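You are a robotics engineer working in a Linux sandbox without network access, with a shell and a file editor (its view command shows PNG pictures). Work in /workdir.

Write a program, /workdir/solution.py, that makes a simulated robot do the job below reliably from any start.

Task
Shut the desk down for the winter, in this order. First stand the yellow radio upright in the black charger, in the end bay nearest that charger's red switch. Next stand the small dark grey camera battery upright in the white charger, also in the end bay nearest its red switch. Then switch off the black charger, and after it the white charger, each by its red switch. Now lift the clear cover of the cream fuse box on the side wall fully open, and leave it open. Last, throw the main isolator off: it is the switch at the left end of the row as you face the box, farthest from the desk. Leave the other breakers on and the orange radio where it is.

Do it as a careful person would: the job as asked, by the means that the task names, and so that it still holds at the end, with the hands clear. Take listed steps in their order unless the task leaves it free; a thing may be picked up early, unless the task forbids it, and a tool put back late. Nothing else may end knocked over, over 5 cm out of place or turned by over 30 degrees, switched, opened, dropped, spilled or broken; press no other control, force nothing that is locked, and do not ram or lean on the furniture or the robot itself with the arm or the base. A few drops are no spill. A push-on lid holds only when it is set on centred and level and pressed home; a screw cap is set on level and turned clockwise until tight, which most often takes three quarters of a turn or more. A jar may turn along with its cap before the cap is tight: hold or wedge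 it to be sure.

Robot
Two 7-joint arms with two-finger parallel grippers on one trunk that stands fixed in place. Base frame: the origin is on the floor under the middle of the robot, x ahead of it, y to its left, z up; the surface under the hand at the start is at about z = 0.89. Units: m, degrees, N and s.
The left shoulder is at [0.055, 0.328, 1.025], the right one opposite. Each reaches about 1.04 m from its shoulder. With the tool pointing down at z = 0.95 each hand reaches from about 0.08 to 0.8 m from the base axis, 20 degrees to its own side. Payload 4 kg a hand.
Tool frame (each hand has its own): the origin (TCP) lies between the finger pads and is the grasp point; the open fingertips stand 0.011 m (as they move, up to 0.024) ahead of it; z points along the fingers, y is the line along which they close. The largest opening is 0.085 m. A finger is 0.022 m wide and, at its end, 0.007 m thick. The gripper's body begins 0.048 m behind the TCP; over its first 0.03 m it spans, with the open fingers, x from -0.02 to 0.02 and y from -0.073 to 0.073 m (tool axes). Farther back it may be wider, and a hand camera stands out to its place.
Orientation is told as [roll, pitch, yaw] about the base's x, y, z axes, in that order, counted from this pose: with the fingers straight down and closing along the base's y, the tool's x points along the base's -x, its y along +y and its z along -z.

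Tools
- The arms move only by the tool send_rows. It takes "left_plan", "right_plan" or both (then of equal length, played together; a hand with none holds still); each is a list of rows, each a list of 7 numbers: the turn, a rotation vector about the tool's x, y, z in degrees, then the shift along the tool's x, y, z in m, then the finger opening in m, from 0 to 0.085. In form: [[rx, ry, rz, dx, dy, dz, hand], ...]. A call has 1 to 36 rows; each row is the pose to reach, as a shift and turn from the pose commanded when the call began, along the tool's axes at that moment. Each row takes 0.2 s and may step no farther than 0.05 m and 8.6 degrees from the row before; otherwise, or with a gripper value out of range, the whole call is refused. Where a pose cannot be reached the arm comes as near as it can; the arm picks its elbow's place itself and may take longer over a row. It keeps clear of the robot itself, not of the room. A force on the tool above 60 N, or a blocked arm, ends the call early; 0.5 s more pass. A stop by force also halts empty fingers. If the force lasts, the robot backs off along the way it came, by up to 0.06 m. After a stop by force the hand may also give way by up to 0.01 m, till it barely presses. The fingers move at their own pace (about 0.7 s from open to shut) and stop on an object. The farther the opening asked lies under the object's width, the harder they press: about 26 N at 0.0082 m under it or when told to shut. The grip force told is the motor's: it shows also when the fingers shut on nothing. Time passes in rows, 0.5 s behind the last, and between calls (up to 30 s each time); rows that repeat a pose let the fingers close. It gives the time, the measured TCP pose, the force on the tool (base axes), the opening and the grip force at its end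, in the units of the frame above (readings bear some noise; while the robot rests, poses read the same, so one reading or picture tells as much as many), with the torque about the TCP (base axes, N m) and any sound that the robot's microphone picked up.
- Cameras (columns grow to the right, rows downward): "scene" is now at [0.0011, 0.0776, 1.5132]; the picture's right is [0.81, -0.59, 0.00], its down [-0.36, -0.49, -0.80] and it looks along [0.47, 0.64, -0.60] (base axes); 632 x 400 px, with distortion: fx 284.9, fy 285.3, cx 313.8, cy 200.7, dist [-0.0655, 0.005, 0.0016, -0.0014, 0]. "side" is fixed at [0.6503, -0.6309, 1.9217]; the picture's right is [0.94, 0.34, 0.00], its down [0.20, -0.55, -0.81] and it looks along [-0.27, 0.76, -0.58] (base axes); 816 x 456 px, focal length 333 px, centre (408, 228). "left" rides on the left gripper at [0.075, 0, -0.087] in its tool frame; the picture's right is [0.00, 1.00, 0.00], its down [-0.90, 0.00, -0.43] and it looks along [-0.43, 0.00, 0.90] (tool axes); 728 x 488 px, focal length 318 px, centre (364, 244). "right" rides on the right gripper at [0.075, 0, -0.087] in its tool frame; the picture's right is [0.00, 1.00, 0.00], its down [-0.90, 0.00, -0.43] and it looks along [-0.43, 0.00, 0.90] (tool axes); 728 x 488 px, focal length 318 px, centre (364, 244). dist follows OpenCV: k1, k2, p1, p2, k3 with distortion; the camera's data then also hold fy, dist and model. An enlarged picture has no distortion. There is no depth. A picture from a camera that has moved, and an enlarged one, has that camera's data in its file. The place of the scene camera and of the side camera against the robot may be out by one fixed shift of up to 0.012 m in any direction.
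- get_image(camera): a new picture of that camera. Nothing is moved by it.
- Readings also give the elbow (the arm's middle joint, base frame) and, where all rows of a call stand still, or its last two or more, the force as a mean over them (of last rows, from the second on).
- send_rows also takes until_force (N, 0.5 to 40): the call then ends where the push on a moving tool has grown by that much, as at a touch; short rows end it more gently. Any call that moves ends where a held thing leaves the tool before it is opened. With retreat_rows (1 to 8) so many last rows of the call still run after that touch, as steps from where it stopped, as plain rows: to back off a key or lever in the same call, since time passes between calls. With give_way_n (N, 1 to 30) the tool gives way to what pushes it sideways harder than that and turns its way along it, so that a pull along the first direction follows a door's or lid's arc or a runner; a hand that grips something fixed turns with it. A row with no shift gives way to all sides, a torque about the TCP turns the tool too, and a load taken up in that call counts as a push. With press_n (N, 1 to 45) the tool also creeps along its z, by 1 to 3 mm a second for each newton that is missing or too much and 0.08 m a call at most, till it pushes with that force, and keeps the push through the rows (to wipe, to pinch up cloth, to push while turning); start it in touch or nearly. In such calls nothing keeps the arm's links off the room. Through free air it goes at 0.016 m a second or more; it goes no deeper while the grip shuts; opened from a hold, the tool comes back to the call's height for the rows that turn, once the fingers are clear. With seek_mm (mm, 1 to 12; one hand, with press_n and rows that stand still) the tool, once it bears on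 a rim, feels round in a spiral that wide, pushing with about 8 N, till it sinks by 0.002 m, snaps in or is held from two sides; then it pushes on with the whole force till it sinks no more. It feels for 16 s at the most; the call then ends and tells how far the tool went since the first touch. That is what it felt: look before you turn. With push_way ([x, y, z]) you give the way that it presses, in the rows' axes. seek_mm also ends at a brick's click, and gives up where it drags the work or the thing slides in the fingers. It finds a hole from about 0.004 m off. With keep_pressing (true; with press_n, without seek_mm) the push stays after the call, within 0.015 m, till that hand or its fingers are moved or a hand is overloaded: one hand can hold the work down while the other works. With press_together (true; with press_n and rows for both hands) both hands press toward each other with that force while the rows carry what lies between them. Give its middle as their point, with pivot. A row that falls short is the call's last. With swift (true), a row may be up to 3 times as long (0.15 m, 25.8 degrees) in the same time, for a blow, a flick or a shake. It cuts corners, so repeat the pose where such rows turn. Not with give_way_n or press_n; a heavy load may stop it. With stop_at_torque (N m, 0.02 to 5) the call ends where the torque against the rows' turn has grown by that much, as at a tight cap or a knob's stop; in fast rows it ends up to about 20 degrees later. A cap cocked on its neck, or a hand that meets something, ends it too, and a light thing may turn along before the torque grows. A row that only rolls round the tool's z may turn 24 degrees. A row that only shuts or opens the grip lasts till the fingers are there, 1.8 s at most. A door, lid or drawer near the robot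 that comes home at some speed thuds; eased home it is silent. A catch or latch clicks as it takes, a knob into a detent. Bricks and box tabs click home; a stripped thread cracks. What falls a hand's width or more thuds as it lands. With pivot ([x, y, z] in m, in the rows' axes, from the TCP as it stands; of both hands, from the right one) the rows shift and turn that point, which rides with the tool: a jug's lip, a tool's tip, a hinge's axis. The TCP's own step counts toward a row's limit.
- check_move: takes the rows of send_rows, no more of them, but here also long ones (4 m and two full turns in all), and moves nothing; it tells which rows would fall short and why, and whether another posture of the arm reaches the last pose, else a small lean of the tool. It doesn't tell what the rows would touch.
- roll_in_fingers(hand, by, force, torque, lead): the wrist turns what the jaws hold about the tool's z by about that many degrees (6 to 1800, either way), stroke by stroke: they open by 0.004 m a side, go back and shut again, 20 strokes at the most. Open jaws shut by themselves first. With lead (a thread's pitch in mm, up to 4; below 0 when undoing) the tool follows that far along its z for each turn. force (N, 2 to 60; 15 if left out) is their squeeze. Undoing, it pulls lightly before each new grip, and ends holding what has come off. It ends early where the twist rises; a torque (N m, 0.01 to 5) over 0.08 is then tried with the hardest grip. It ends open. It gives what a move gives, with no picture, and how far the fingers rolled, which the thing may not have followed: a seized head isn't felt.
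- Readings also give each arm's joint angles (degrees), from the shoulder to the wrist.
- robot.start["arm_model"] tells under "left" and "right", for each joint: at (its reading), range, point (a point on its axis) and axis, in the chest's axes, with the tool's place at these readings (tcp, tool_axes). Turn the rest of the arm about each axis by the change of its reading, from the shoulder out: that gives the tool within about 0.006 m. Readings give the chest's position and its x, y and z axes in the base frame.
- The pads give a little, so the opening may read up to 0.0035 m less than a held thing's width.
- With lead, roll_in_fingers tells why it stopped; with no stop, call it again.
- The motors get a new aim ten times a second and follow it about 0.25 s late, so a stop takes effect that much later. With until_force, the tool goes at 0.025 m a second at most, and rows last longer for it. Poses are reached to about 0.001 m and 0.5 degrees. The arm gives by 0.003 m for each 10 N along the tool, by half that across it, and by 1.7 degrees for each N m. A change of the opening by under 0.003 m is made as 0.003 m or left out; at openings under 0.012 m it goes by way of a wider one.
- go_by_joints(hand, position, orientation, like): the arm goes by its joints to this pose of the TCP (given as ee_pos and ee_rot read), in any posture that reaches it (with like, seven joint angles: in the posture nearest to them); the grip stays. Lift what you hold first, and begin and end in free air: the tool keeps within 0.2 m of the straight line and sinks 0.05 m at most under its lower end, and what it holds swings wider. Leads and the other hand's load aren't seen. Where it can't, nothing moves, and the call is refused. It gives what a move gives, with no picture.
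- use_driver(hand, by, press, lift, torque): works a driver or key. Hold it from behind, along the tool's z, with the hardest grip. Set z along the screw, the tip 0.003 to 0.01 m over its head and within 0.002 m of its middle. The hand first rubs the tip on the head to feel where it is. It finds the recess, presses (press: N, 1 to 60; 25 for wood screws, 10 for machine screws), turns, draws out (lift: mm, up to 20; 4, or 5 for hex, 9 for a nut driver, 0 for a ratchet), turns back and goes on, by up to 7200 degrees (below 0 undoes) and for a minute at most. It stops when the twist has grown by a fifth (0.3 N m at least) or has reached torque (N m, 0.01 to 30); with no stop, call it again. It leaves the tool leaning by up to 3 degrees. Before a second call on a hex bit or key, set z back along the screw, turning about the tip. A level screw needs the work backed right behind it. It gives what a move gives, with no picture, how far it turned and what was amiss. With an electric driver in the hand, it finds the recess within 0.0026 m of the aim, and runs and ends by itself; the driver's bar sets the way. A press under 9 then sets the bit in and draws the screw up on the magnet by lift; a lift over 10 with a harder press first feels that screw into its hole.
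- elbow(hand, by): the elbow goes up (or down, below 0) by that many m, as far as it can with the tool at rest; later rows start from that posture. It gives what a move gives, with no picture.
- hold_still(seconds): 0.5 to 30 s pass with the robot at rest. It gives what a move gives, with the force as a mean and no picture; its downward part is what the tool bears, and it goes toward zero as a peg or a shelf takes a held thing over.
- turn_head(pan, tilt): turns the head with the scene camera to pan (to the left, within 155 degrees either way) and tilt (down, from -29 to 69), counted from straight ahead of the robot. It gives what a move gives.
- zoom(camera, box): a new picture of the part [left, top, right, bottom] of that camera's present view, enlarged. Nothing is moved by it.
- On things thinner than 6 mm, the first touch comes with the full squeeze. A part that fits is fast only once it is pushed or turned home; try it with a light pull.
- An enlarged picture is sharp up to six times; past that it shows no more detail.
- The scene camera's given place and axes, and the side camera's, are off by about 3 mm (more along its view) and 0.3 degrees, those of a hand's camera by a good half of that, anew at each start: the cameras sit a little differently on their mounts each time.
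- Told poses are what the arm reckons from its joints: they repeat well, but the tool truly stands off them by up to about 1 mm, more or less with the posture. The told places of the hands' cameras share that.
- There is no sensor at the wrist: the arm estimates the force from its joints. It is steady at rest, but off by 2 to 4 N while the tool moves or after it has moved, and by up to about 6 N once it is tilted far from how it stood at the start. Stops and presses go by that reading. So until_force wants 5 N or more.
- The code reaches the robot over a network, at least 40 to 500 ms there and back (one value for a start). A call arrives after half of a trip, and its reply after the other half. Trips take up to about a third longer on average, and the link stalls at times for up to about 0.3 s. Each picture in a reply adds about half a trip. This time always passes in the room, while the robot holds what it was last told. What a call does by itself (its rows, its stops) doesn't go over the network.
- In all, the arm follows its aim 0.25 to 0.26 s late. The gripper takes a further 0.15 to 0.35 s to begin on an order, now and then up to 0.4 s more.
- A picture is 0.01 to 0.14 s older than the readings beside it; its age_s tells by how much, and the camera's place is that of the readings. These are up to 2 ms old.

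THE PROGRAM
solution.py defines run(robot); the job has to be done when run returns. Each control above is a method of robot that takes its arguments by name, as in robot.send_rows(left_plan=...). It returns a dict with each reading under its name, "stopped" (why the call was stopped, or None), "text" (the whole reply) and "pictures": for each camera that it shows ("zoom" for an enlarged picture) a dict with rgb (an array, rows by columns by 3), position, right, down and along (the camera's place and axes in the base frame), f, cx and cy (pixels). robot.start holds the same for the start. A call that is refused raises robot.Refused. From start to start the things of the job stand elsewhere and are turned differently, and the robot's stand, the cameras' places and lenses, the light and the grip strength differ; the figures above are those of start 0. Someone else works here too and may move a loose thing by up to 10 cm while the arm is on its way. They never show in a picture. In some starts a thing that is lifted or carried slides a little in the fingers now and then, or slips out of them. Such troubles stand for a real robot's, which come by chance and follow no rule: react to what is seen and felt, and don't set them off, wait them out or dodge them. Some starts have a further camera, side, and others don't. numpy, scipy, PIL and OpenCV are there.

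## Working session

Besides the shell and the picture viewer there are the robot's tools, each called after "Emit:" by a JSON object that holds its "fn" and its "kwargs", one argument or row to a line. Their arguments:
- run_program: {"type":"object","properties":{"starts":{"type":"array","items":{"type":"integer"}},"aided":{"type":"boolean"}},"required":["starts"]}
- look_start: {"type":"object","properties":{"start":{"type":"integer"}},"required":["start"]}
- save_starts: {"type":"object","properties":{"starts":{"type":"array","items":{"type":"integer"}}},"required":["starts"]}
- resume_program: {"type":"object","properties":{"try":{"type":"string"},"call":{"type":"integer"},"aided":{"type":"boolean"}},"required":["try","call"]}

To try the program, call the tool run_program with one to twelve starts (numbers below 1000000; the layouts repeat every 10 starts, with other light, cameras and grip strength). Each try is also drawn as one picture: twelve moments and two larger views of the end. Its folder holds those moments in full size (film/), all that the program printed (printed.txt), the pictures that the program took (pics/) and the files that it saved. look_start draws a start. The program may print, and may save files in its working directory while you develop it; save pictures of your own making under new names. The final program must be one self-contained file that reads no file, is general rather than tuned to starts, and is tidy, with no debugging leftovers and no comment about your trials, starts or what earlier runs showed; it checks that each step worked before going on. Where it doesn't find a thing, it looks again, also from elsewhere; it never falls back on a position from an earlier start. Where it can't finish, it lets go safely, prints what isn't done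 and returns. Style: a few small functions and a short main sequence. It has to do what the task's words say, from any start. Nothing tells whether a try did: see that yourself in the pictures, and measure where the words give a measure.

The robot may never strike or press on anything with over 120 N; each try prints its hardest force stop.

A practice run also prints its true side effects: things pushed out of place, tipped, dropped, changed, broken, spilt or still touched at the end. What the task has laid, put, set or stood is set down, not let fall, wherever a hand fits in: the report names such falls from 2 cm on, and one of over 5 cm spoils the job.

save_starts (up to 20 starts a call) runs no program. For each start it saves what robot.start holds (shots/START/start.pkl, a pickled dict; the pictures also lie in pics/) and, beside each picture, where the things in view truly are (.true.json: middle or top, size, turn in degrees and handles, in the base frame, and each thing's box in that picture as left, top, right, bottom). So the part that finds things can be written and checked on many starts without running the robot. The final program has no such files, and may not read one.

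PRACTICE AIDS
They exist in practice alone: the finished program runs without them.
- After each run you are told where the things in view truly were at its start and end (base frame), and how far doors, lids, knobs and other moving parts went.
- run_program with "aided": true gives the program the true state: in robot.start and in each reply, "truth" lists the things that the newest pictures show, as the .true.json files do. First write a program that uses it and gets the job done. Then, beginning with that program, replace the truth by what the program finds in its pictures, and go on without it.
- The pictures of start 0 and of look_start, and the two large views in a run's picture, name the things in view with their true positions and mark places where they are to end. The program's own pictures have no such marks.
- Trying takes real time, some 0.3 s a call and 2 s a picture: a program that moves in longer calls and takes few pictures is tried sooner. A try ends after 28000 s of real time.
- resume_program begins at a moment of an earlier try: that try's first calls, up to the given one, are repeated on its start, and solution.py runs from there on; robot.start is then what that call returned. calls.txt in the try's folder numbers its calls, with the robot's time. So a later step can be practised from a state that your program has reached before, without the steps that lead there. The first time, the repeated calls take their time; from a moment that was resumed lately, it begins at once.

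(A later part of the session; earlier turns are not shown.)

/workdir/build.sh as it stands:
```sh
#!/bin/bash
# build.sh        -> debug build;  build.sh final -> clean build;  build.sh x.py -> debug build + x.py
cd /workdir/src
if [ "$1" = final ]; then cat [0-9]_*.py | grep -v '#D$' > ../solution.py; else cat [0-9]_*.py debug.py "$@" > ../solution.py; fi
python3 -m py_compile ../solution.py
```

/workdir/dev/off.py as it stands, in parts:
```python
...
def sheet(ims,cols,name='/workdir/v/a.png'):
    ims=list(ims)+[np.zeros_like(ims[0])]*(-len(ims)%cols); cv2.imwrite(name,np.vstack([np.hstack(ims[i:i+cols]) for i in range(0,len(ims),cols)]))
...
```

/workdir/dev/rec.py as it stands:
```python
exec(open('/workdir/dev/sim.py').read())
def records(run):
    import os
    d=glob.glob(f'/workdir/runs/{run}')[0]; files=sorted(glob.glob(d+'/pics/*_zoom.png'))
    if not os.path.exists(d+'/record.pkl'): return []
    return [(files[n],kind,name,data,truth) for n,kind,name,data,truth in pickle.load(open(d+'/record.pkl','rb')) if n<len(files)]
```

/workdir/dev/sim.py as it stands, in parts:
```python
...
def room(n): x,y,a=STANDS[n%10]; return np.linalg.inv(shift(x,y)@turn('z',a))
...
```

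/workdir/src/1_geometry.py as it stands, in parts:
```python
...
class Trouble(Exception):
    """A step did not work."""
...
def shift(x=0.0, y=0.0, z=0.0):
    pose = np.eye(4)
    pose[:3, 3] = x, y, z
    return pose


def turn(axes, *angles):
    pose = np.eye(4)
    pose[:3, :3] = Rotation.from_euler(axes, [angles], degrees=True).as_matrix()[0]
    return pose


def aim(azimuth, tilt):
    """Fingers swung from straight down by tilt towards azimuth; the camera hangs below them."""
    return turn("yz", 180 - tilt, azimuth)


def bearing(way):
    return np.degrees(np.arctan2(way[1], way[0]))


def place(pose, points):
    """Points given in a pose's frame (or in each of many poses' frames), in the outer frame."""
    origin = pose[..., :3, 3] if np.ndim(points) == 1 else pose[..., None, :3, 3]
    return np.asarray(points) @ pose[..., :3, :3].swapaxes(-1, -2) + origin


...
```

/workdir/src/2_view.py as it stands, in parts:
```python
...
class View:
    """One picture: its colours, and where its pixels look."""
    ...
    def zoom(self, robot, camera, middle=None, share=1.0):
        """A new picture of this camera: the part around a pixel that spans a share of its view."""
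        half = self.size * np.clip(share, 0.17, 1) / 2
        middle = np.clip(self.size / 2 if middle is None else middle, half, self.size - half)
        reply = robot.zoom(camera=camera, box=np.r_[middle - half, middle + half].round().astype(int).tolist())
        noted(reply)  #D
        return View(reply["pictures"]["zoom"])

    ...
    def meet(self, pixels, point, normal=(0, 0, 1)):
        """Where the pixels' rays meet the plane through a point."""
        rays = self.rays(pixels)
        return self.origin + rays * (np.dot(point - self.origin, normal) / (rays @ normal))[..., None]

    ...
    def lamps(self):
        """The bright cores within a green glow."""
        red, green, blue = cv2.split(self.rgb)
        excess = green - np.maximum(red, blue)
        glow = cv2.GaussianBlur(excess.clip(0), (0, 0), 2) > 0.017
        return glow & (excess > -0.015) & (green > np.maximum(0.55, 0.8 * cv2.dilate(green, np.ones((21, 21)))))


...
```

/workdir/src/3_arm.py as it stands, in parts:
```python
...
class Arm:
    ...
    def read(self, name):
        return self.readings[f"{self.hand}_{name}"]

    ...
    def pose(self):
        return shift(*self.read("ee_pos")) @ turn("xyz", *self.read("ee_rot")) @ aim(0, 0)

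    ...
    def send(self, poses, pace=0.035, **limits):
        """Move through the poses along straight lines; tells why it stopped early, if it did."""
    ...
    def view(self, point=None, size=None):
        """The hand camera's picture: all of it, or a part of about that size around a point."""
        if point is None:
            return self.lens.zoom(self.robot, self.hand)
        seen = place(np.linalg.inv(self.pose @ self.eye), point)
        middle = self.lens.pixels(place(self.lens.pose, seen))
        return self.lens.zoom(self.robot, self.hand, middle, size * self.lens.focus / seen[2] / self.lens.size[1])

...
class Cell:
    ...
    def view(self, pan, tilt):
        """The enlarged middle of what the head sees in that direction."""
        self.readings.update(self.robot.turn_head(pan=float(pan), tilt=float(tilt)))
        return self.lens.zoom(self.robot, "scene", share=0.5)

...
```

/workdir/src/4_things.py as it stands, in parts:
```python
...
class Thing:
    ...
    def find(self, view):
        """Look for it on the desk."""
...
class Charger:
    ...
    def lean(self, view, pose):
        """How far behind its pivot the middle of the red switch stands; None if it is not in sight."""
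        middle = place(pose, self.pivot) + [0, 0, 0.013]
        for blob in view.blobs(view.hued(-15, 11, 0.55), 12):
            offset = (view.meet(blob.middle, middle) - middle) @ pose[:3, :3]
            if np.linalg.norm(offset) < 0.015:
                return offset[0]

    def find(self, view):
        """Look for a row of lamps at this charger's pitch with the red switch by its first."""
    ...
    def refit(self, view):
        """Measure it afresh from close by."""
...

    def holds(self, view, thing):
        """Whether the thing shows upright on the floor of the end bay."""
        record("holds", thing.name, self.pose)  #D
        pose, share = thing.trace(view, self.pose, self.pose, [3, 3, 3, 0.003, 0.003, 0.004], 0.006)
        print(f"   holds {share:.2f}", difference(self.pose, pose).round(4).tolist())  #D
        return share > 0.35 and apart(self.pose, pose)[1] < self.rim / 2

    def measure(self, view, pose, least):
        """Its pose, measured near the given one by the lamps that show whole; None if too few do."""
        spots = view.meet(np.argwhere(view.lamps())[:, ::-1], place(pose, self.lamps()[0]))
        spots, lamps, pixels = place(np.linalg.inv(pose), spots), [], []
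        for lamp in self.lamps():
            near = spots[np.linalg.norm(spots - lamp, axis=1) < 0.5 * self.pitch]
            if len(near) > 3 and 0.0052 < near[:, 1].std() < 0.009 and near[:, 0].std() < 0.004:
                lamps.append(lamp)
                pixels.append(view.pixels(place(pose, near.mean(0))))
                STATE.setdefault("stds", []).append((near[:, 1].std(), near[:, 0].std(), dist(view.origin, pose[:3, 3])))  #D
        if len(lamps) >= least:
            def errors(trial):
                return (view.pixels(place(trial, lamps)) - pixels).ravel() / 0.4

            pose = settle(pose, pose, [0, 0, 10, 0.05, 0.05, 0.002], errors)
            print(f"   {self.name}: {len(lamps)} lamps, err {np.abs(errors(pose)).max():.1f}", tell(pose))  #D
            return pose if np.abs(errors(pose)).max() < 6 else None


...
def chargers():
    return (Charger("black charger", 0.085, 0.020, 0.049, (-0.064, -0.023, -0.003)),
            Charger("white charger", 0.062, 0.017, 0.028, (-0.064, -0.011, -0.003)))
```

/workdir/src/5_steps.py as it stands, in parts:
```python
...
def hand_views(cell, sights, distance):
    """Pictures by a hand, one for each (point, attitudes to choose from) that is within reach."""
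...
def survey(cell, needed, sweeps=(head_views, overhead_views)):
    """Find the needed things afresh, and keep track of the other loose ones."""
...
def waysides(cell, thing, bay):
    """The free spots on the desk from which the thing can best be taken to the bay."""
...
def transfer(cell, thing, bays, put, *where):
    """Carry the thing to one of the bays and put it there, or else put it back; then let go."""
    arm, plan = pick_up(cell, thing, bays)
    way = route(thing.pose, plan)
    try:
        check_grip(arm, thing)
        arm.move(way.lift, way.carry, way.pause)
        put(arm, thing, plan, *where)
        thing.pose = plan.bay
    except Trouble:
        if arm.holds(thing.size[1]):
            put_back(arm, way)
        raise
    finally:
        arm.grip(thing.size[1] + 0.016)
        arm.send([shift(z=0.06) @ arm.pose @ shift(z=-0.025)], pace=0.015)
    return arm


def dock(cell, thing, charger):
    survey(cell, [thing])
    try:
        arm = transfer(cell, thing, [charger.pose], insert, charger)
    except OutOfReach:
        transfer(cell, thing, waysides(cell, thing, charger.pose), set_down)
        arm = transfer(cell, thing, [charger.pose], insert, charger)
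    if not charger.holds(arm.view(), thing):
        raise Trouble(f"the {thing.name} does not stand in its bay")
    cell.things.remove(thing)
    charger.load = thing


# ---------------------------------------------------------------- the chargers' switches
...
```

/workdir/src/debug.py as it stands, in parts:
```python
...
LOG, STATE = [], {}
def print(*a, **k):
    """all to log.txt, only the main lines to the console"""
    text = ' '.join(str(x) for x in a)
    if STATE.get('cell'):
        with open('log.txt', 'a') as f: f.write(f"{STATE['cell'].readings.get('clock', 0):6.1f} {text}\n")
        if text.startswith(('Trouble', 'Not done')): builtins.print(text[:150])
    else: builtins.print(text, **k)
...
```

View /workdir/v/a.png

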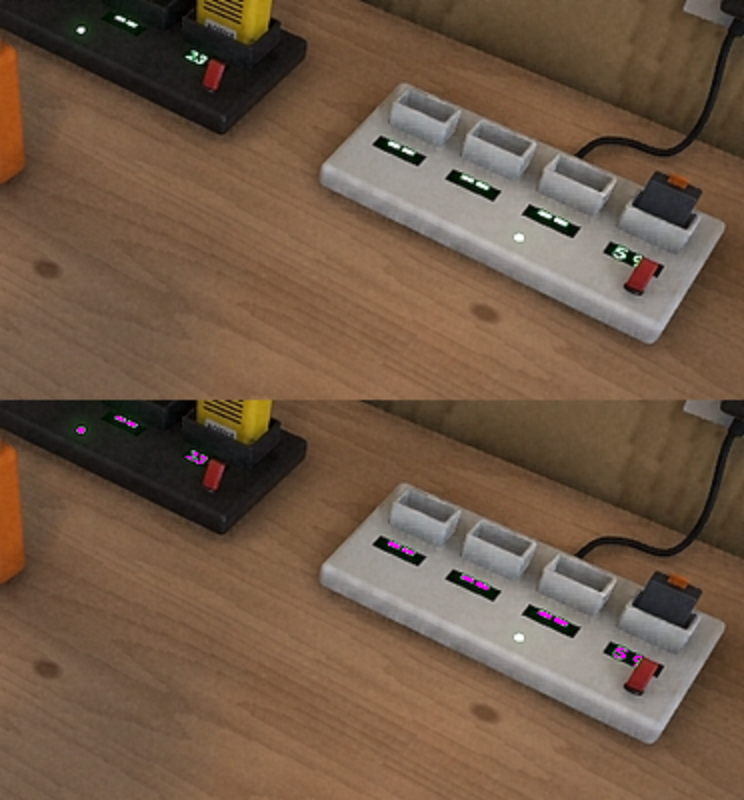

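```bash
cd /workdir; python3 - <<'E'
import re
p='src/4_things.py'; s=open(p).read()
a=s.index('    def holds(self, view, thing):'); b=s.index('        if len(lamps) >= least:')
s=s[:a]+'''    def displays(self, view, pose):
        """For each bay, the lit spots of its display, in the charger's frame."""
        spots = view.meet(np.argwhere(view.lamps())[:, ::-1], place(pose, self.lamps()[0]))
        spots = place(np.linalg.inv(pose), spots)
        return [spots[np.linalg.norm(spots - lamp, axis=1) < 0.03] for lamp in self.lamps()]

    def charges(self, view):
        """Whether the end bay's display shows tall figures in place of its dashes."""
        self.refit(view)
        lit = self.displays(view, self.pose)[0]
        print("   display", len(lit), lit.std(0).round(4) if len(lit) else "")  #D
        return len(lit) > 3 and lit[:, 0].std() > 0.0022

    def measure(self, view, pose, least):
        """Its pose, measured near the given one by the dashes that show whole; None if too few do."""
        lamps, pixels = [], []
        for lamp, lit in zip(self.lamps(), self.displays(view, pose)):
            if len(lit) > 3 and 0.0052 < lit[:, 1].std() < 0.009 and lit[:, 0].std() < 0.0025:
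                lamps.append(lamp)
                pixels.append(view.pixels(place(pose, lit.mean(0))))
                STATE.setdefault("stds", []).append((lit[:, 1].std(), lit[:, 0].std(), dist(view.origin, pose[:3, 3])))  #D
'''+s[b:]
open(p,'w').write(s)
p='src/5_steps.py'; s=open(p).read()
a=s.index('def dock('); b=s.index('    cell.things.remove(thing)')
s=s[:a]+'''def dock(cell, thing, charger):
    survey(cell, [thing])
    try:
        transfer(cell, thing, [charger.pose], insert, charger)
    except OutOfReach:
        transfer(cell, thing, waysides(cell, thing, charger.pose), set_down)
        transfer(cell, thing, [charger.pose], insert, charger)
    facing = turn("z", bearing(charger.pose[:3, 0]))
    sights = [(place(charger.pose, charger.lamps()[1]), [facing @ aim(azimuth, tilt) for tilt in (25, 40, 10)])
              for azimuth in (0, -20, 20)]
    if not any(charger.charges(view) for view in hand_views(cell, sights, 0.25)):
        raise Trouble(f"the {charger.name} does not show the {thing.name} in its bay")
'''+s[b:]
s=s.replace("        arm.send([shift(z=0.06) @ arm.pose @ shift(z=-0.025)], pace=0.015)\n    return arm\n","        arm.send([shift(z=0.06) @ arm.pose @ shift(z=-0.025)], pace=0.015)\n")
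open(p,'w').write(s)
E
cat dev/t11.py; cd dev; python3 t11.py 2>&1 | tail -20
```

```text
exec(open('/workdir/dev/rec.py').read())
black,white=chargers()
for f in sorted(glob.glob('/workdir/runs/011*/pics/*zoom.png')+glob.glob('/workdir/runs/013_start4[12]/pics/0[012]*zoom.png')):
    v=pic(f); n=int(f.split('start')[1][:2])
    for ch,y in((black,.443),(white,.077)):
        P=room(n)@shift(.698,y,.915); px=v.pixels(place(P,ch.lamps()))
        with contextlib.redirect_stdout(io.StringIO()): ok=ch.find(v)
        inside=(px>12).all() and (px<v.size-12).all()
        if ok or inside: print(n,ch.name[0],'MISS'+f[-12:-9] if not ok else f'{dist(ch.pose[:3,3],P[:3,3])*1000:.0f},{difference(P,ch.pose)[2]:.1f}',end=' | ')
print(); print(np.percentile(STATE.pop('stds'),(0,5,50,95,100),axis=0))
for f,ch,P in(('/workdir/runs/012_start40/pics/055_zoom.png',black,shift(.698,.443,.915)),('/workdir/runs/012_start40/pics/087_left.png',white,shift(.698,.077,.915))):
    ch.measure(pic(f),P,2)
print(np.array(STATE['stds']))
30 b 10,-0.5 | 30 w 9,-0.3 | 30 b 7,-0.5 | 30 w 6,-0.5 | 31 b 17,0.0 | 31 w 15,-0.4 | 31 w 16,0.5 | 32 w 9,0.2 | 32 b 6,-0.1 | 33 b 9,0.1 | 33 w 12,0.3 | 33 b 7,0.0 | 33 w MISS028 | 34 b 8,0.2 | 34 w 9,0.2 | 34 b 10,-0.1 | 35 b 1,-0.1 | 35 w 2,-0.1 | 35 b 4,-0.4 | 35 w 4,-0.1 | 36 b 5,0.2 | 36 b 4,-0.3 | 36 w 4,0.0 | 37 b 10,0.4 | 37 w 9,0.1 | 37 w 5,0.6 | 38 w 4,-0.2 | 38 b 8,-0.0 | 38 w 10,-0.4 | 38 w 11,-0.7 | 38 w 5,-0.5 | 39 b 2,-0.0 | 39 w 5,-0.5 | 41 b 20,-0.4 | 41 w MISS026 | 42 w 5,0.0 | 42 b 8,-0.2 | 42 w 3,0.0 | 42 b 8,-0.2 | 42 w 3,-0.0 | 
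[[0.0052 0.     0.8581]
 [0.0057 0.     0.8917]
 [0.0065 0.001  1.0506]
 [0.007  0.0014 1.1787]
 [0.0075 0.0016 1.2981]]
   black charger: 2 lamps, err 0.0 [0.6999 0.4440 0.9148] yaw 89.9 tilt 0.0
   white charger: 3 lamps, err 0.0 [0.6982 0.0765 0.9154] yaw 89.8 tilt 0.0
[[0.0065 0.0013 0.2538]
 [0.0067 0.0014 0.2538]
 [0.0066 0.0011 0.2382]
 [0.0066 0.0015 0.2382]
 [0.0066 0.0014 0.2382]]
```

```bash
cd /workdir/dev; cat > t22.py <<'E'
exec(open('/workdir/dev/rec.py').read())
b,w=chargers(); ims=[]
for f,n in [('011_start33/pics/028',33),('013_start41/pics/026',41)]:
    v=pic(f'/workdir/runs/{f}_zoom.png'); P=room(n)@shift(.698,.077,.915)
    print([ (len(l),(l.std(0)*1000).round(1)) for l in w.displays(v,P) if len(l)], w.lean(v,P))
    c=v.pixels(place(P,[0,.09,0])).astype(int)
    im=(v.rgb[:,:,::-1]*255).astype(np.uint8).copy(); im2=im.copy(); im2[v.lamps()]=(255,0,255)
    red, green, blue = cv2.split(v.rgb); ex=green-np.maximum(red,blue)
    im3=cv2.cvtColor((cv2.GaussianBlur(ex.clip(0),(0,0),2)*4000).clip(0,255).astype(np.uint8),cv2.COLOR_GRAY2BGR)
    for a in(im,im2,im3): ims.append(cv2.resize(cv2.getRectSubPix(a,(130,100),tuple(map(float,c))),None,fx=4,fy=4,interpolation=cv2.INTER_NEAREST))
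sheet(ims,3)
E
python3 t22.py
```

```text
[(3, array([0. , 2.4, 0. ])), (9, array([0. , 6.8, 0. ]))] 0.009842975362283155
[(6, array([0.4, 2.7, 0. ])), (12, array([1.3, 3.5, 0. ])), (10, array([1. , 5.7, 0. ])), (14, array([1. , 6.3, 0. ]))] None
```

View /workdir/v/a.png

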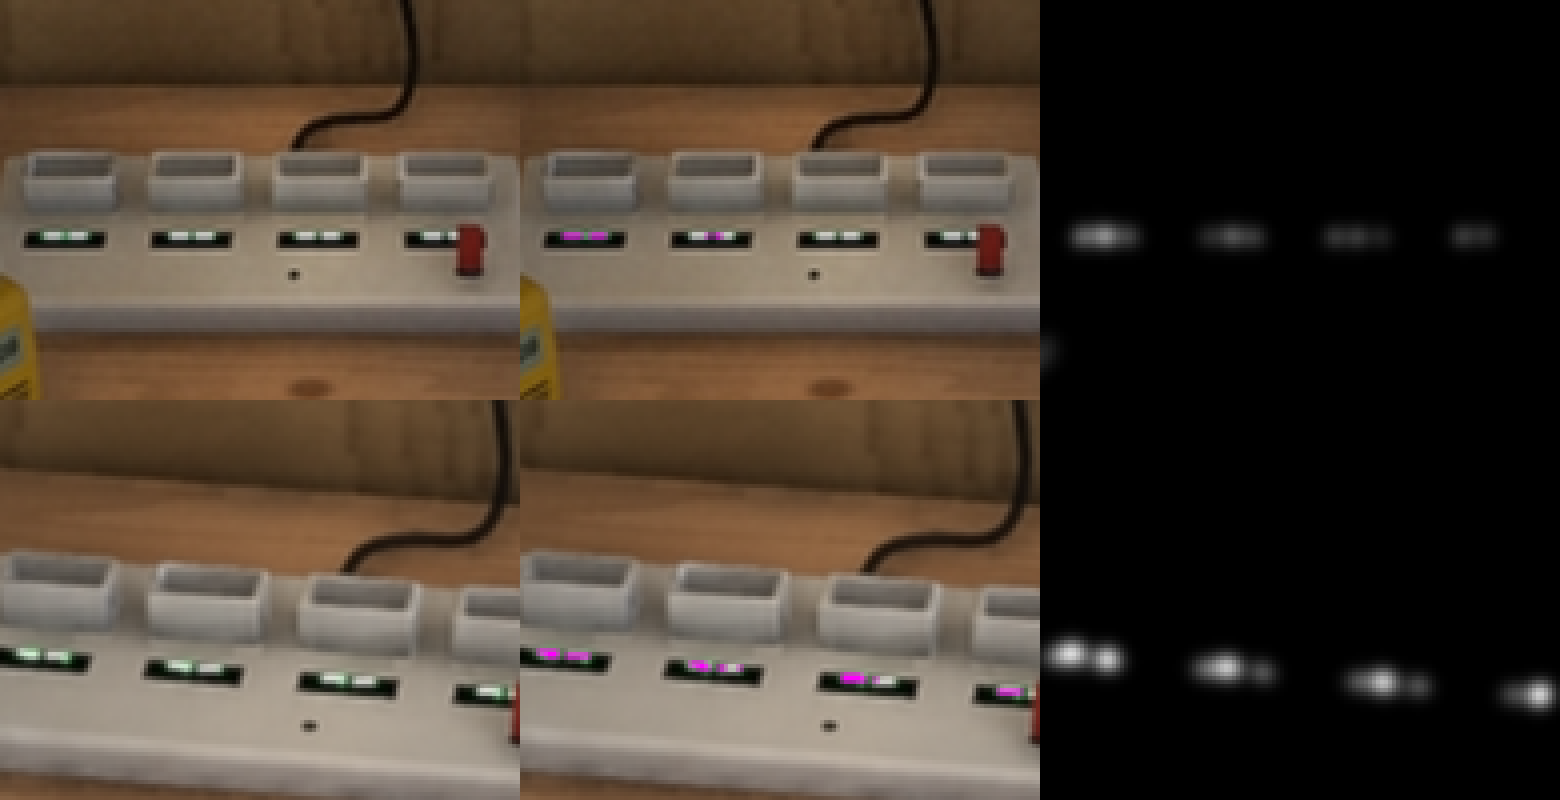

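```bash
cd /workdir/dev; cat > t23.py <<'E'
exec(open('/workdir/dev/rec.py').read())
black,white=chargers()
def mk(sig,thr,dil,cast,rel=0.8):
    def lamps(self):
        red, green, blue = cv2.split(self.rgb)
        excess = green - np.maximum(red, blue)
        g = cv2.GaussianBlur((excess+cast).clip(0), (0, 0), sig)
        if dil: g=cv2.dilate(g,np.ones(dil))
        return (g>thr) & (excess > -0.015) & (green > np.maximum(0.55, rel * cv2.dilate(green, np.ones((21, 21)))))
    return lamps
F=sorted(glob.glob('/workdir/runs/011*/pics/*zoom.png')+glob.glob('/workdir/runs/013_start4[124]/pics/0[012]*zoom.png')+glob.glob('/workdir/runs/014*/pics/0[012]*zoom.png'))
C=[]
for f in F:
    v=pic(f); n=int(f.split('start')[1][:2])
    if v.origin[2]<1.45: continue
    for ch,y in((black,.443),(white,.077)):
        P=room(n)@shift(.698,y,.915); px=v.pixels(place(P,ch.lamps()))
        if (px>12).all() and (px<v.size-12).all(): C.append((f,v,ch,P))
print(len(C))
for args in [(2,.017,None,0),(2,.008,None,0),(2,.005,None,0),(3,.006,None,0),(2,.012,(3,9),0),(2,.008,(3,9),0),(2,.008,(3,9),0,.85),(2,.012,(7,7),0,.85)]:
    View.lamps=mk(*args); miss=[]; nl=0
    for f,v,ch,P in C:
        with contextlib.redirect_stdout(io.StringIO()): ok=ch.find(v)
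        nl+=sum(len(l)>3 and 0.0052 < l[:, 1].std() < 0.009 and l[:, 0].std() < 0.0025 for l in ch.displays(v,P))
        if not ok or dist(ch.pose[:3,3],P[:3,3])>.025: miss.append(f[18:25]+f[-12:-9]+ch.name[0])
    print(args,nl,miss)
E
python3 t23.py
```

```text
46
(2, 0.017, None, 0) 140 ['start33028w', 'start41026w']
(2, 0.008, None, 0) 146 ['start33028w']
(2, 0.005, None, 0) 148 ['start50010w']
(3, 0.006, None, 0) 147 ['start50010w']
(2, 0.012, (3, 9), 0) 147 ['start50010w']
(2, 0.008, (3, 9), 0) 148 ['start50010w']
(2, 0.008, (3, 9), 0, 0.85) 148 []
(2, 0.012, (7, 7), 0, 0.85) 147 []
```

```bash
cd /workdir/dev; cat >> t23.py <<'E'
View.lamps=mk(2,.012,(7,7),0,.85)
for f,ch,P in(('/workdir/runs/012_start40/pics/055_zoom.png',black,shift(.698,.443,.915)),('/workdir/runs/012_start40/pics/087_left.png',white,shift(.698,.077,.915)),('/workdir/runs/014_start50/pics/030_zoom.png',black,shift(.698,.443,.915)),('/workdir/runs/014_start50/pics/056_zoom.png',white,shift(.698,.077,.915)),('/workdir/runs/014_start50/pics/062_zoom.png',white,shift(.698,.077,.915)),('/workdir/runs/014_start50/pics/010_zoom.png',white,shift(.698,.077,.915))):
    print([ (len(l),(l.std(0)[:2]*1000).round(1).tolist()) for l in ch.displays(pic(f),P) if len(l)])
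    ch.measure(pic(f),P,2)
E
sed -i 's/^for args in .*/for args in []:/' t23.py; python3 t23.py
```

```text
46
[(17, [1.1, 0.9]), (120, [1.3, 6.6]), (136, [1.4, 6.5])]
   black charger: 2 lamps, err 0.0 [0.6997 0.4438 0.9149] yaw 89.8 tilt 0.0
[(108, [1.2, 6.6]), (130, [1.4, 6.5]), (105, [1.2, 6.6])]
   white charger: 3 lamps, err 0.2 [0.6987 0.0766 0.9155] yaw 90.1 tilt 0.0
[(4, [0.6, 0.4]), (114, [1.0, 6.4]), (163, [1.5, 6.4])]
   black charger: 2 lamps, err 0.2 [0.6999 0.4433 0.9122] yaw 90.2 tilt 0.0
[(135, [1.3, 6.4]), (108, [1.1, 6.4]), (130, [1.3, 6.3])]
   white charger: 3 lamps, err 0.2 [0.6986 0.0772 0.9126] yaw 90.1 tilt 0.0
[(362, [3.2, 8.7]), (229, [2.7, 7.0]), (211, [1.2, 6.4]), (214, [1.2, 6.4])]
   white charger: 2 lamps, err 0.3 [0.6978 0.0768 0.9131] yaw 90.0 tilt 0.0
[(14, [1.2, 4.4]), (23, [1.1, 6.5]), (25, [1.1, 6.7]), (25, [1.1, 6.6])]
   white charger: 3 lamps, err 1.1 [0.6962 0.0832 0.9146] yaw 90.3 tilt 0.0
```

```bash
cd /workdir/dev; cat >> t23.py <<'E'
v=pic('/workdir/runs/014_start50/pics/062_zoom.png')
im=(v.rgb[:,:,::-1]*255).astype(np.uint8).copy(); im2=im.copy(); im2[v.lamps()]=(255,0,255)
cv2.imwrite('/workdir/v/a.png',cv2.resize(np.vstack([im[:140,260:],im2[:140,260:]]),None,fx=2,fy=2))
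E
python3 t23.py >/dev/null
```

```text
(no output)
```

View /workdir/v/a.png

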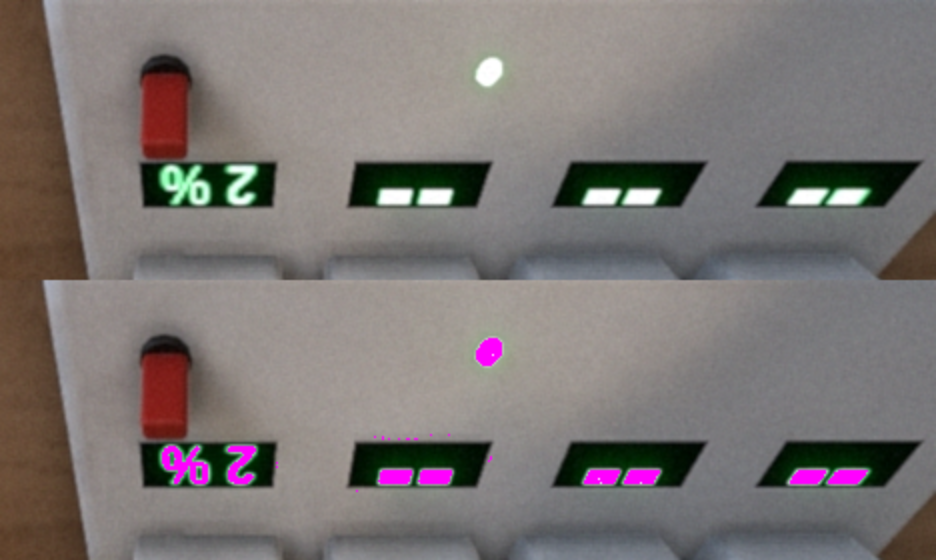

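```bash
cd /workdir/dev; sed -i 's/np.ones((21, 21))/np.ones((41, 41))/; s/^for args in \[\]:/for args in [(2,.012,(7,7),0,.85),(2,.01,(5,5),0,.85),(2,.01,(5,5),0,.82),(2,.008,(5,5),0,.82),(2,.008,(3,3),0,.82),(2,.006,None,0,.82)]:/; s/^View.lamps=mk(2,.012,(7,7),0,.85)/View.lamps=mk(2,.01,(5,5),0,.82)/' t23.py; python3 t23.py
```

```text
46
(2, 0.012, (7, 7), 0, 0.85) 147 []
(2, 0.01, (5, 5), 0, 0.85) 148 []
(2, 0.01, (5, 5), 0, 0.82) 147 []
(2, 0.008, (5, 5), 0, 0.82) 147 []
(2, 0.008, (3, 3), 0, 0.82) 147 []
(2, 0.006, None, 0, 0.82) 146 []
[(19, [1.2, 0.9]), (123, [1.3, 6.6]), (138, [1.4, 6.6])]
   black charger: 2 lamps, err 0.1 [0.7001 0.4441 0.9146] yaw 89.8 tilt 0.0
[(109, [1.2, 6.6]), (134, [1.5, 6.6]), (132, [1.4, 6.5])]
   white charger: 3 lamps, err 0.5 [0.6987 0.0766 0.9154] yaw 89.9 tilt 0.0
[(4, [0.6, 0.4]), (116, [1.0, 6.5]), (170, [1.5, 6.4])]
   black charger: 2 lamps, err 0.2 [0.6995 0.4429 0.9125] yaw 90.1 tilt 0.0
[(136, [1.3, 6.4]), (110, [1.1, 6.4]), (136, [1.3, 6.4])]
   white charger: 3 lamps, err 0.3 [0.6987 0.0772 0.9125] yaw 90.1 tilt 0.0
[(376, [3.2, 8.5]), (216, [1.2, 6.5]), (201, [1.2, 6.5]), (219, [1.2, 6.5])]
   white charger: 3 lamps, err 0.3 [0.6983 0.0772 0.9126] yaw 90.1 tilt 0.0
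[(14, [1.2, 4.4]), (23, [1.1, 6.5]), (27, [1.2, 6.6]), (27, [1.2, 6.5])]
   white charger: 3 lamps, err 0.3 [0.6960 0.0831 0.9149] yaw 90.3 tilt 0.0
```

```bash
cd /workdir; python3 - <<'E'
p='src/2_view.py'; s=open(p).read()
s=s.replace('''        glow = cv2.GaussianBlur(excess.clip(0), (0, 0), 2) > 0.017
        return glow & (excess > -0.015) & (green > np.maximum(0.55, 0.8 * cv2.dilate(green, np.ones((21, 21)))))''','''        glow = cv2.dilate(cv2.GaussianBlur(excess.clip(0), (0, 0), 2), np.ones((5, 5))) > 0.01
        return glow & (excess > -0.015) & (green > np.maximum(0.55, 0.83 * cv2.dilate(green, np.ones((41, 41)))))''')
open(p,'w').write(s)
E
./build.sh
```

```text
(no output)
```

Emit:
{"fn": "run_program", "kwargs": {
  "starts": [60],
  "aided": true
}}

```text
start 60: the program ran to its end; ended at 224 s after 108 calls; force stops 0; side effects: none; picture: runs/015_start60/film.png
truly, at the start (base frame, m): beach radio middle [0.435, 0.308, 0.982], turned -131.0 degrees; radio charger slot four top [0.698, 0.443, 0.915], turned -90.0 degrees; camera battery middle [0.278, 0.19, 0.911], turned 109.0 degrees; camera battery charger slot four top [0.698, 0.077, 0.915], turned -90.0 degrees; radio charger switch middle [0.639, 0.42, 0.922], turned to 50.0 degrees (shut 0.0, open 50.0); camera battery charger switch middle [0.639, 0.066, 0.922], turned to 50.0 degrees (shut 0.0, open 50.0); fuse box cover middle [0.1, 0.825, 1.407], turned to -0.0 degrees (shut 0.0, open 100.0); fuse box main breaker middle [-0.016, 0.841, 1.431], turned to 28.0 degrees (shut -28.0, open 28.0); rubber stamp middle [0.388, -0.25, 0.929], turned -90.0 degrees; small pot for sun cream middle [0.488, -0.38, 0.923], turned 61.0 degrees; beach radio middle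 [0.478, 0.52, 0.982], turned -95.0 degrees; lantern crank middle [0.628, -0.194, 1.061], turned to 0.0 degrees (shut 0.0, open 360.0); brass token middle [0.412, -0.52, 0.895], turned -91.0 degrees; brass token middle [0.449, -0.52, 0.895], turned -88.0 degrees; brass token middle [0.485, -0.52, 0.895], turned -94.0 degrees; brass token middle [0.413, -0.556, 0.895], turned -89.0 degrees
truly, at the end (base frame, m): beach radio middle [0.694, 0.444, 1.007], turned -91.0 degrees; radio charger slot four top [0.694, 0.442, 0.915], turned -91.0 degrees; camera battery middle [0.692, 0.075, 0.936], turned 88.0 degrees; camera battery charger slot four top [0.692, 0.075, 0.915], turned -91.0 degrees; radio charger switch middle [0.625, 0.42, 0.922], turned to -0.0 degrees (shut 0.0, open 50.0); camera battery charger switch middle [0.624, 0.066, 0.922], turned to -0.0 degrees (shut 0.0, open 50.0); fuse box cover middle [0.1, 0.825, 1.407], turned to -0.0 degrees (shut 0.0, open 100.0); fuse box main breaker middle [-0.016, 0.841, 1.431], turned to 28.0 degrees (shut -28.0, open 28.0); fuse box lights breaker middle [0.01, 0.846, 1.429], turned to 28.0 degrees (shut -28.0, open 28.0); fuse box sockets breaker middle [0.028, 0.846, 1.429], turned to 28.0 degrees (shut -28.0, open 28.0); fuse box oven breaker middle [0.19, 0.846, 1.429], turned to 28.0 degrees (shut -28.0, open 28.0); brass token middle [0.413, -0.592, 0.895], turned -88.0 degrees; coin middle [0.412, -0.64, 0.895], turned -90.0 degrees; brass token middle [0.413, -0.556, 0.895], turned -89.0 degrees; coin middle [0.412, -0.678, 0.895], turned -90.0 degrees; brass token middle [0.412, -0.52, 0.895], turned -91.0 degrees
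truly, parts that move: radio charger switch turns from 0 (shut) to 50 (open) degrees: 50 at the start, -0 to 50 on the way, -0 at the end; camera battery charger switch turns from 0 (shut) to 50 (open) degrees: 50 at the start, -0 to 50 on the way, -0 at the end; fuse box cover turns from 0 (shut) to 100 (open) degrees: -0 at the start, -0 to -0 on the way, -0 at the end; fuse box main breaker turns from -28 (shut) to 28 (open) degrees: 28 at the start, 28 to 28 on the way, 28 at the end; lantern crank turns from 0 (shut) to 360 (open) degrees: 0 at the start, 0 to 0 on the way, 0 at the end; fuse box oven breaker turns from -28 (shut) to 28 (open) degrees: 28 at the start, 28 to 28 on the way, 28 at the end; fuse box sockets breaker turns from -28 (shut) to 28 (open) degrees: 28 at the start, 28 to 28 on the way, 28 at the end; fuse box lights breaker turns from -28 (shut) to 28 (open) degrees: 28 at the start, 28 to 28 on the way, 28 at the end
Trouble: it is out of reach.
Trouble: it is out of reach.
Trouble: it is out of reach.
Trouble: it is out of reach.
Trouble: it is out of reach.
Not done: open the fuse box.
Not done: throw the main isolator off.
```

```bash
cd /workdir; sed -n '12,200p' runs/015_start60/log.txt | cut -c1-150
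```

```text
  21.7    orange radio: score 0.54 [0.4798 0.5140 0.8900] yaw 85.6 tilt 0.0 [0.54, 0.2]
  21.7 Done: find the chargers.
  23.5    yellow radio: score 0.57 [0.4385 0.3022 0.8900] yaw 44.6 tilt 0.0 [0.57, 0.27, 0.26]
  23.5    orange radio: score 0.55 [0.4799 0.5141 0.8900] yaw 85.6 tilt 0.0 [0.55, 0.18]
  23.5    battery: score 0.90 [0.2809 0.1861 0.8900] yaw -67.9 tilt 0.0 [0.9, 0.37, 0.32, 0.12]
  23.5    plan left e0 cost 4.3 own 2.3/2.3 of 33
  28.3    yellow radio: score 0.71 [0.4340 0.3090 0.8900] yaw 50.0 tilt 0.0 [0.71]
  28.3       = yellow radio err [-1.4  0.1  0. ] yaw 1.0 tilt 0.0/0 foot 0.89
  30.5    yellow radio: score 0.64 [0.4339 0.3090 0.8900] yaw 50.8 tilt 0.0 [0.64]
  30.5       = yellow radio err [-1.5  0.1  0. ] yaw 1.8 tilt 0.0/0 foot 0.89
  38.1       = yellow radio err [-1.1  0.2 -0. ] yaw 1.3 tilt 0.3/0 foot 0.955
  38.1    held 0.88
  38.1       = yellow radio err [-2.   0.6  0.5] yaw 1.3 tilt 0.3/0 foot 0.955
  38.1    black charger: 3 lamps, err 1.3 [0.6970 0.4452 0.9128] yaw 90.5 tilt 0.0
  38.1       = black charger err [-0.7  1.5 -2.2] yaw 0.5 now 50.0
  44.0    seated 20.9 F [0.9, 1.8, 0.1]
  46.3       = yellow radio err [-2.8  0.5  0.3] yaw 0.8 tilt 0.2/0 foot 0.954
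  46.3    held 0.82
  46.3       = yellow radio err [-2.6  0.5  0.1] yaw 0.8 tilt 0.3/0 foot 0.954
  46.3    black charger: 3 lamps, err 0.1 [0.6957 0.4438 0.9137] yaw 90.4 tilt 0.0
  46.3       = black charger err [-2.2  0.4 -1.3] yaw 0.4 now 50.0
  51.5    seated 19.3 F [1.4, 0.9, -0.5]
  53.0       = yellow radio err [-2.1  0.8  0.3] yaw 0.5 tilt 0.5/0 foot 0.954
  53.0    held 0.82
  53.0       = yellow radio err [-2.8  0.3 -0. ] yaw 0.5 tilt 0.2/0 foot 0.954
  53.0    black charger: 3 lamps, err 0.7 [0.6958 0.4440 0.9135] yaw 90.4 tilt 0.0
  53.0       = black charger err [-2.1  0.6 -1.5] yaw 0.4 now 50.0
  59.2    seated 1.6 F [-0.8, 0.4, -1.4]
  63.5    plan left e0 cost 2.0 own 0.0/0.0 of 3
  70.2    black charger: 3 lamps, err 0.4 [0.6956 0.4437 0.9161] yaw 90.3 tilt 0.0
  70.2    display 155 [0.0032 0.0088 0.    ]
  70.2 Done: stand the yellow radio in the black charger.
  70.2    plan left e0 cost 1.1 own 0.0/0.0 of 8
  76.6    battery: score 0.88 [0.2808 0.1869 0.8900] yaw -70.6 tilt 0.0 [0.88, 0.36, 0.34, 0.19]
  76.6    plan left e0 cost 6.1 own 3.3/3.3 of 72
  93.4    battery: score 1.00 [0.2764 0.1895 0.8900] yaw 110.0 tilt 0.0 [1.0, 0.48, 0.16]
  93.4       = battery err [ 1.6 -0.1  0. ] yaw 1.0 tilt 0.0/0 foot 0.89
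  95.7    battery: score 0.94 [0.2765 0.1897 0.8900] yaw -70.3 tilt 0.0 [0.94, 0.16]
  95.7       = battery err [ 1.5 -0.3  0. ] yaw 0.7 tilt 0.0/0 foot 0.89
 103.8       = battery err [ 1.8 -0.2  0.2] yaw 0.4 tilt 0.4/1 foot 0.954
 103.8    held 0.89
 103.8       = battery err [ 1.5 -0.4  0.8] yaw 0.4 tilt 1.0/1 foot 0.954
 103.8    white charger: 3 lamps, err 0.4 [0.6956 0.0776 0.9157] yaw 90.5 tilt 0.0
 103.8       = white charger err [-2.3  0.1  0.7] yaw 0.5 now 50.0
 110.0    seated 0.4 F [0.9, 0.1, 1.3]
 114.5    plan left e0 cost 0.6 own 0.0/0.0 of 3
 119.2    white charger: 3 lamps, err 0.1 [0.6951 0.0773 0.9162] yaw 90.4 tilt 0.0
 119.2    display 174 [0.0029 0.0082 0.    ]
 119.2 Done: stand the battery in the white charger.
 119.2    plan left e0 cost 3.0 own 2.0/0.9 of 8
 125.9    black charger: 3 lamps, err 0.1 [0.6953 0.4423 0.9150] yaw 90.3 tilt 0.0
 125.9       = black charger err [-2.5 -1.1  0. ] yaw 0.3 now 50.0
 125.9    lean 0.003396809867550737
 134.0    black charger: 4 lamps, err 0.8 [0.6912 0.4413 0.9155] yaw 89.6 tilt 0.0
 134.0       = black charger err [-2.9 -1.3  0.5] yaw 0.2 now -0.0
 134.0    lean -0.005739424421707002
 134.0 Done: switch off the black charger.
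 134.0    plan left e0 cost 1.3 own 0.0/0.0 of 11
 139.5    white charger: 3 lamps, err 2.0 [0.6948 0.0774 0.9161] yaw 90.4 tilt 0.0
 139.5       = white charger err [-3.1 -0.   1.1] yaw 0.4 now 50.0
 139.5    lean 0.003545542632144041
 148.0    white charger: 4 lamps, err 1.0 [0.6893 0.0758 0.9156] yaw 89.1 tilt 0.0
 148.0       = white charger err [-2.9 -0.2  0.6] yaw 0.2 now -0.0
 148.0    lean -0.005147930900134175
 148.0 Done: switch off the white charger.
 148.0    plan left e0 cost 1.6 own 0.2/0.0 of 9
 158.8    plan left e0 cost 1.1 own 0.2/0.0 of 9
 161.4       = fuse box err [-3.5  0.8 -1.4] yaw 0.2 now 28.0
 161.4    plan left e0 cost 0.7 own 0.0/0.0 of 1
 164.3    plan left e0 cost 2.7 own 0.0/0.0 of 1
 169.5    plan left e0 cost 1.8 own 0.0/0.0 of 1
 175.1       = fuse box err [ 4.1 -0.3  0.5] yaw 0.2 now 28.0
 175.1 Trouble: it is out of reach.
 175.1       = fuse box err [ 4.1 -0.3  0.5] yaw 0.2 now 28.0
 175.1    plan left e0 cost 0.9 own 0.0/0.0 of 1
 180.5    plan left e0 cost 2.6 own 0.0/0.0 of 1
 185.3    plan left e2 cost 2.6 own 0.0/0.0 of 1
 194.3       = fuse box err [ 0.5  0.2 -1.3] yaw 0.2 now 28.0
 194.3 Trouble: it is out of reach.
 194.3       = fuse box err [ 0.5  0.2 -1.3] yaw 0.2 now 28.0
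 194.3    plan left e0 cost 1.6 own 0.0/0.0 of 1
 198.7    off by [ -3.   2.   2.   0. -16.  -3.  15.]
 198.7    plan left e0 cost 1.5 own 0.0/0.0 of 1
 200.4    plan left e0 cost 2.7 own 0.0/0.0 of 1
 203.8       = fuse box err [ 2.5 -0.3 -0.9] yaw 0.2 now 28.0
 203.8 Trouble: it is out of reach.
 203.8       = fuse box err [ 2.5 -0.3 -0.9] yaw 0.2 now 28.0
 203.8    plan left e0 cost 2.2 own 0.0/0.0 of 1
 209.6    off by [-2.  3.  2. -0. -8. -4.  7.]
 209.6    plan left e0 cost 2.3 own 0.0/0.0 of 1
 213.7       = fuse box err [ 2.4 -0.5 -0.9] yaw 0.2 now 28.0
 213.7 Trouble: it is out of reach.
 213.7       = fuse box err [ 2.4 -0.5 -0.9] yaw 0.2 now 28.0
 213.7    plan left e0 cost 2.2 own 0.0/0.0 of 1
 218.7    plan left e0 cost 2.3 own 0.0/0.0 of 1
 223.9       = fuse box err [ 2.4 -0.2 -0.6] yaw 0.2 now 28.0
 223.9 Trouble: it is out of reach.
 223.9 Not done: open the fuse box.
 223.9 Not done: throw the main isolator off.
 223.9 end real 519
```

```bash
cd /workdir; cat src/t_phys.py; cat dev/sim.py; cat dev/f3.py
```

```text
def show(a,tag=''): print(tag,a.read('ee_pos'),'F',a.read('contact_force'),a.readings['stopped'],[l for l in a.readings['text'].split('\n') if 'sound' in l or 'hear' in l])
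def tr(c,name,cam='side'):
    r=c.robot.get_image(camera=cam); print('   ',[(t['name'],t.get('now'),t.get('pivot')) for t in r['truth'] if name in t['name'] and 'now' in t])
def run(robot):
    c=Cell(robot); I=np.eye(4)
    c.things['room']=[box(I,(0.8,2),(-2,2),(0,3)),box(I,(0.66,2),(-2,2),(1.23,3)),box(I,(0.2,2),(-2,2),(0,1.08)),box(I,(-0.2,2),(0.81,2),(0,3))]
    F=shift(0.1,0.863,1.473)@turn('z',90)
    def hook(phi,R):
        k=min(1,max(phi,0)/60); p=place(turn('y',phi),[-0.023-0.02*k,0,-0.126+0.009*k])
        return F@shift(*p)@R@shift(0.011,0,-0.024)
    opts=[]
    for az,t in product((0,-20,20,-40,40),(100,110,120,130)):
        R=aim(az,t); opts.append((abs(az)/40+abs(t-120)/20,[shift(0,-0.06,-0.02)@hook(0,R),shift(0,0,-0.02)@hook(0,R),hook(0,R),hook(50,R),hook(105,R)],(az,t)))
    a,poses,note=c.begin(opts,0.0); R=aim(*note); print(note,a.read('joint angles'))
    a.move(poses[0]); a.move(poses[1],until_force=10); robot.get_image(camera=a.hand)
    for phi in(0,10,20,30,40,50,60):
        a.send([hook(phi,R)],until_force=20); show(a,phi); tr(c,'cover')
    a.send([shift(z=-0.01)@a.pose]); robot.hold_still(seconds=1); tr(c,'cover')
    for phi in(60,70,80,90):
        a.send([hook(phi,R)],until_force=20); show(a,phi); tr(c,'cover')
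    a.send([hook(100,R),hook(110,R)],pace=0.003,until_force=8); show(a,'end'); print(hook(100,R)[:3,3]); tr(c,'cover')
    a.move(shift(0,-0.02,-0.08)@a.pose); robot.hold_still(seconds=2); tr(c,'cover'); robot.get_image(camera=a.hand)
    R=aim(0,100); at=lambda x,z:F@shift(x,0.117,z)@R@shift(-0.011,0,-0.024)
    a.move(at(-0.14,-0.05)); robot.get_image(camera=a.hand)
    a.move(at(-0.06,-0.026),at(-0.022,-0.026),until_force=10); robot.get_image(camera=a.hand)
    for z in(-0.037,-0.043,-0.049,-0.055,-0.061):
        a.send([at(-0.022,z)],pace=0.003,until_force=25); show(a,z); tr(c,'main',a.hand)
    a.move(at(-0.14,-0.05)); robot.get_image(camera=a.hand)
    robot.turn_head(pan=85,tilt=5); robot.zoom(camera='scene',box=[200,130,430,270])
    c.things['room'].append(box(I,(-0.06,0.26),(0.72,2),(1.47,1.6)))
    for piv,t in(((0.634,0.066,0.912),10),((0.634,0.42,0.912),40)):
        R=aim(0,t); at=lambda x,z:shift(*piv)@shift(x,0,z)@R@shift(-0.011,0,-0.024)
        x0,z0=(0.019,0.013) if t==10 else (0.021,0.016)
        c.things['room'][2]=box(I,(0.2,2),(-2,2),(0,1.0)); c.things['o']=[box(I,(0.4,0.52),(0.27,0.56),(0,1.08))]
        a,poses,_=c.begin([(0,[at(x0-0.05,0.22),at(x0,0.05),at(x0,z0)],0)],0.0); a.move(poses[1]); a.move(poses[2],until_force=8); tr(c,'switch',a.hand)
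        for k in range(1,9):
            a.send([at(x0-0.003*k,z0+(0 if t==10 else min(0.004,0.001*k)))],pace=0.001,until_force=20); show(a,k); tr(c,'switch',a.hand)
        a.move(shift(z=0.08)@a.pose); tr(c,'switch',a.hand); a.move(poses[0])
exec(open('/workdir/dev/off.py').read())
import time,io,contextlib
STANDS={0:(0,0,0),4:(0,0,0),2:(-.1,-.1,0),5:(-.1,-.1,0),8:(0,-.1,0),3:(-.25,.15,45),6:(-.25,.15,45),7:(-.25,.15,45),9:(-.25,.15,45),1:(-.25,.05,45)}
def room(n): x,y,a=STANDS[n%10]; return np.linalg.inv(shift(x,y)@turn('z',a))
class Kin:
    """kinematic stand-in for the robot"""
    def __init__(s,n): s.start=pickle.load(open(f'/workdir/shots/{n}/start.pkl','rb'))
    def send_rows(s,**k):
        out={'stopped':None,'text':''}
        for arm in s.cell.arms:
            rows=k.get(arm.hand+'_plan')
            if rows:
                q=arm.posture[None]; p0=arm.pose
                for r in rows: q,_=arm.track(q,moved(p0,np.array(r[:6],float))[None])
                p=arm.forward(q)[0][0]@np.linalg.inv(aim(0,0))
                out.update({arm.hand+'_joint angles':np.degrees(q[0]),arm.hand+'_ee_pos':p[:3,3],arm.hand+'_ee_rot':Rotation.from_matrix(p[:3,:3]).as_euler('xyz',degrees=True),arm.hand+'_gripper_width':rows[-1][6]})
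        return out
def world(n,jitter=None):
    r=Kin(n); yel,ora,bat=loose_things(); black,white=chargers(); cell=Cell(r,[yel,ora,bat,black,white]); r.cell=cell; R=room(n); T=truth(n)
    cell.rest()
    black.pose=R@shift(.698,.443,.915); white.pose=R@shift(.698,.077,.915); ora.pose=R@shift(.478,.52,.89)@turn('z',-90)
    o=ora.pose[:2,3]; ts=T['beach radio']
    for t in ts:
        if np.linalg.norm(np.array(t['centre'][:2])-o)<.02: ora.pose=true_pose(t)
        else: yel.pose=true_pose(t)
    bat.pose=true_pose(T['camera battery'][0]) if 'camera battery' in T else R@shift(.45,.2,.89)
    cell.room=keep_out(black,white)
    return cell,yel,ora,bat,black,white,R
exec(open('/workdir/dev/sim.py').read())
cell,yel,ora,bat,black,white,R=world(1)
ora.pose=R@shift(.478,.52,.89)@turn('z',-185)
t=time.time(); W=waysides(cell,yel,black.pose); print([tell(np.linalg.inv(R)@w) for w in W],time.time()-t)
arm,plan=cell.begin(transfers(cell,yel,yel.pose,W),.085); print(tell(np.linalg.inv(R)@plan.bay),time.time()-t)
arm.move(*route(yel.pose,plan)); yel.pose=plan.bay
arm,plan=cell.begin(transfers(cell,yel,yel.pose,[black.pose]),.085); print(time.time()-t,plan.height,plan.sidestep,np.degrees(np.arccos(-plan.hold[2,2])))
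```

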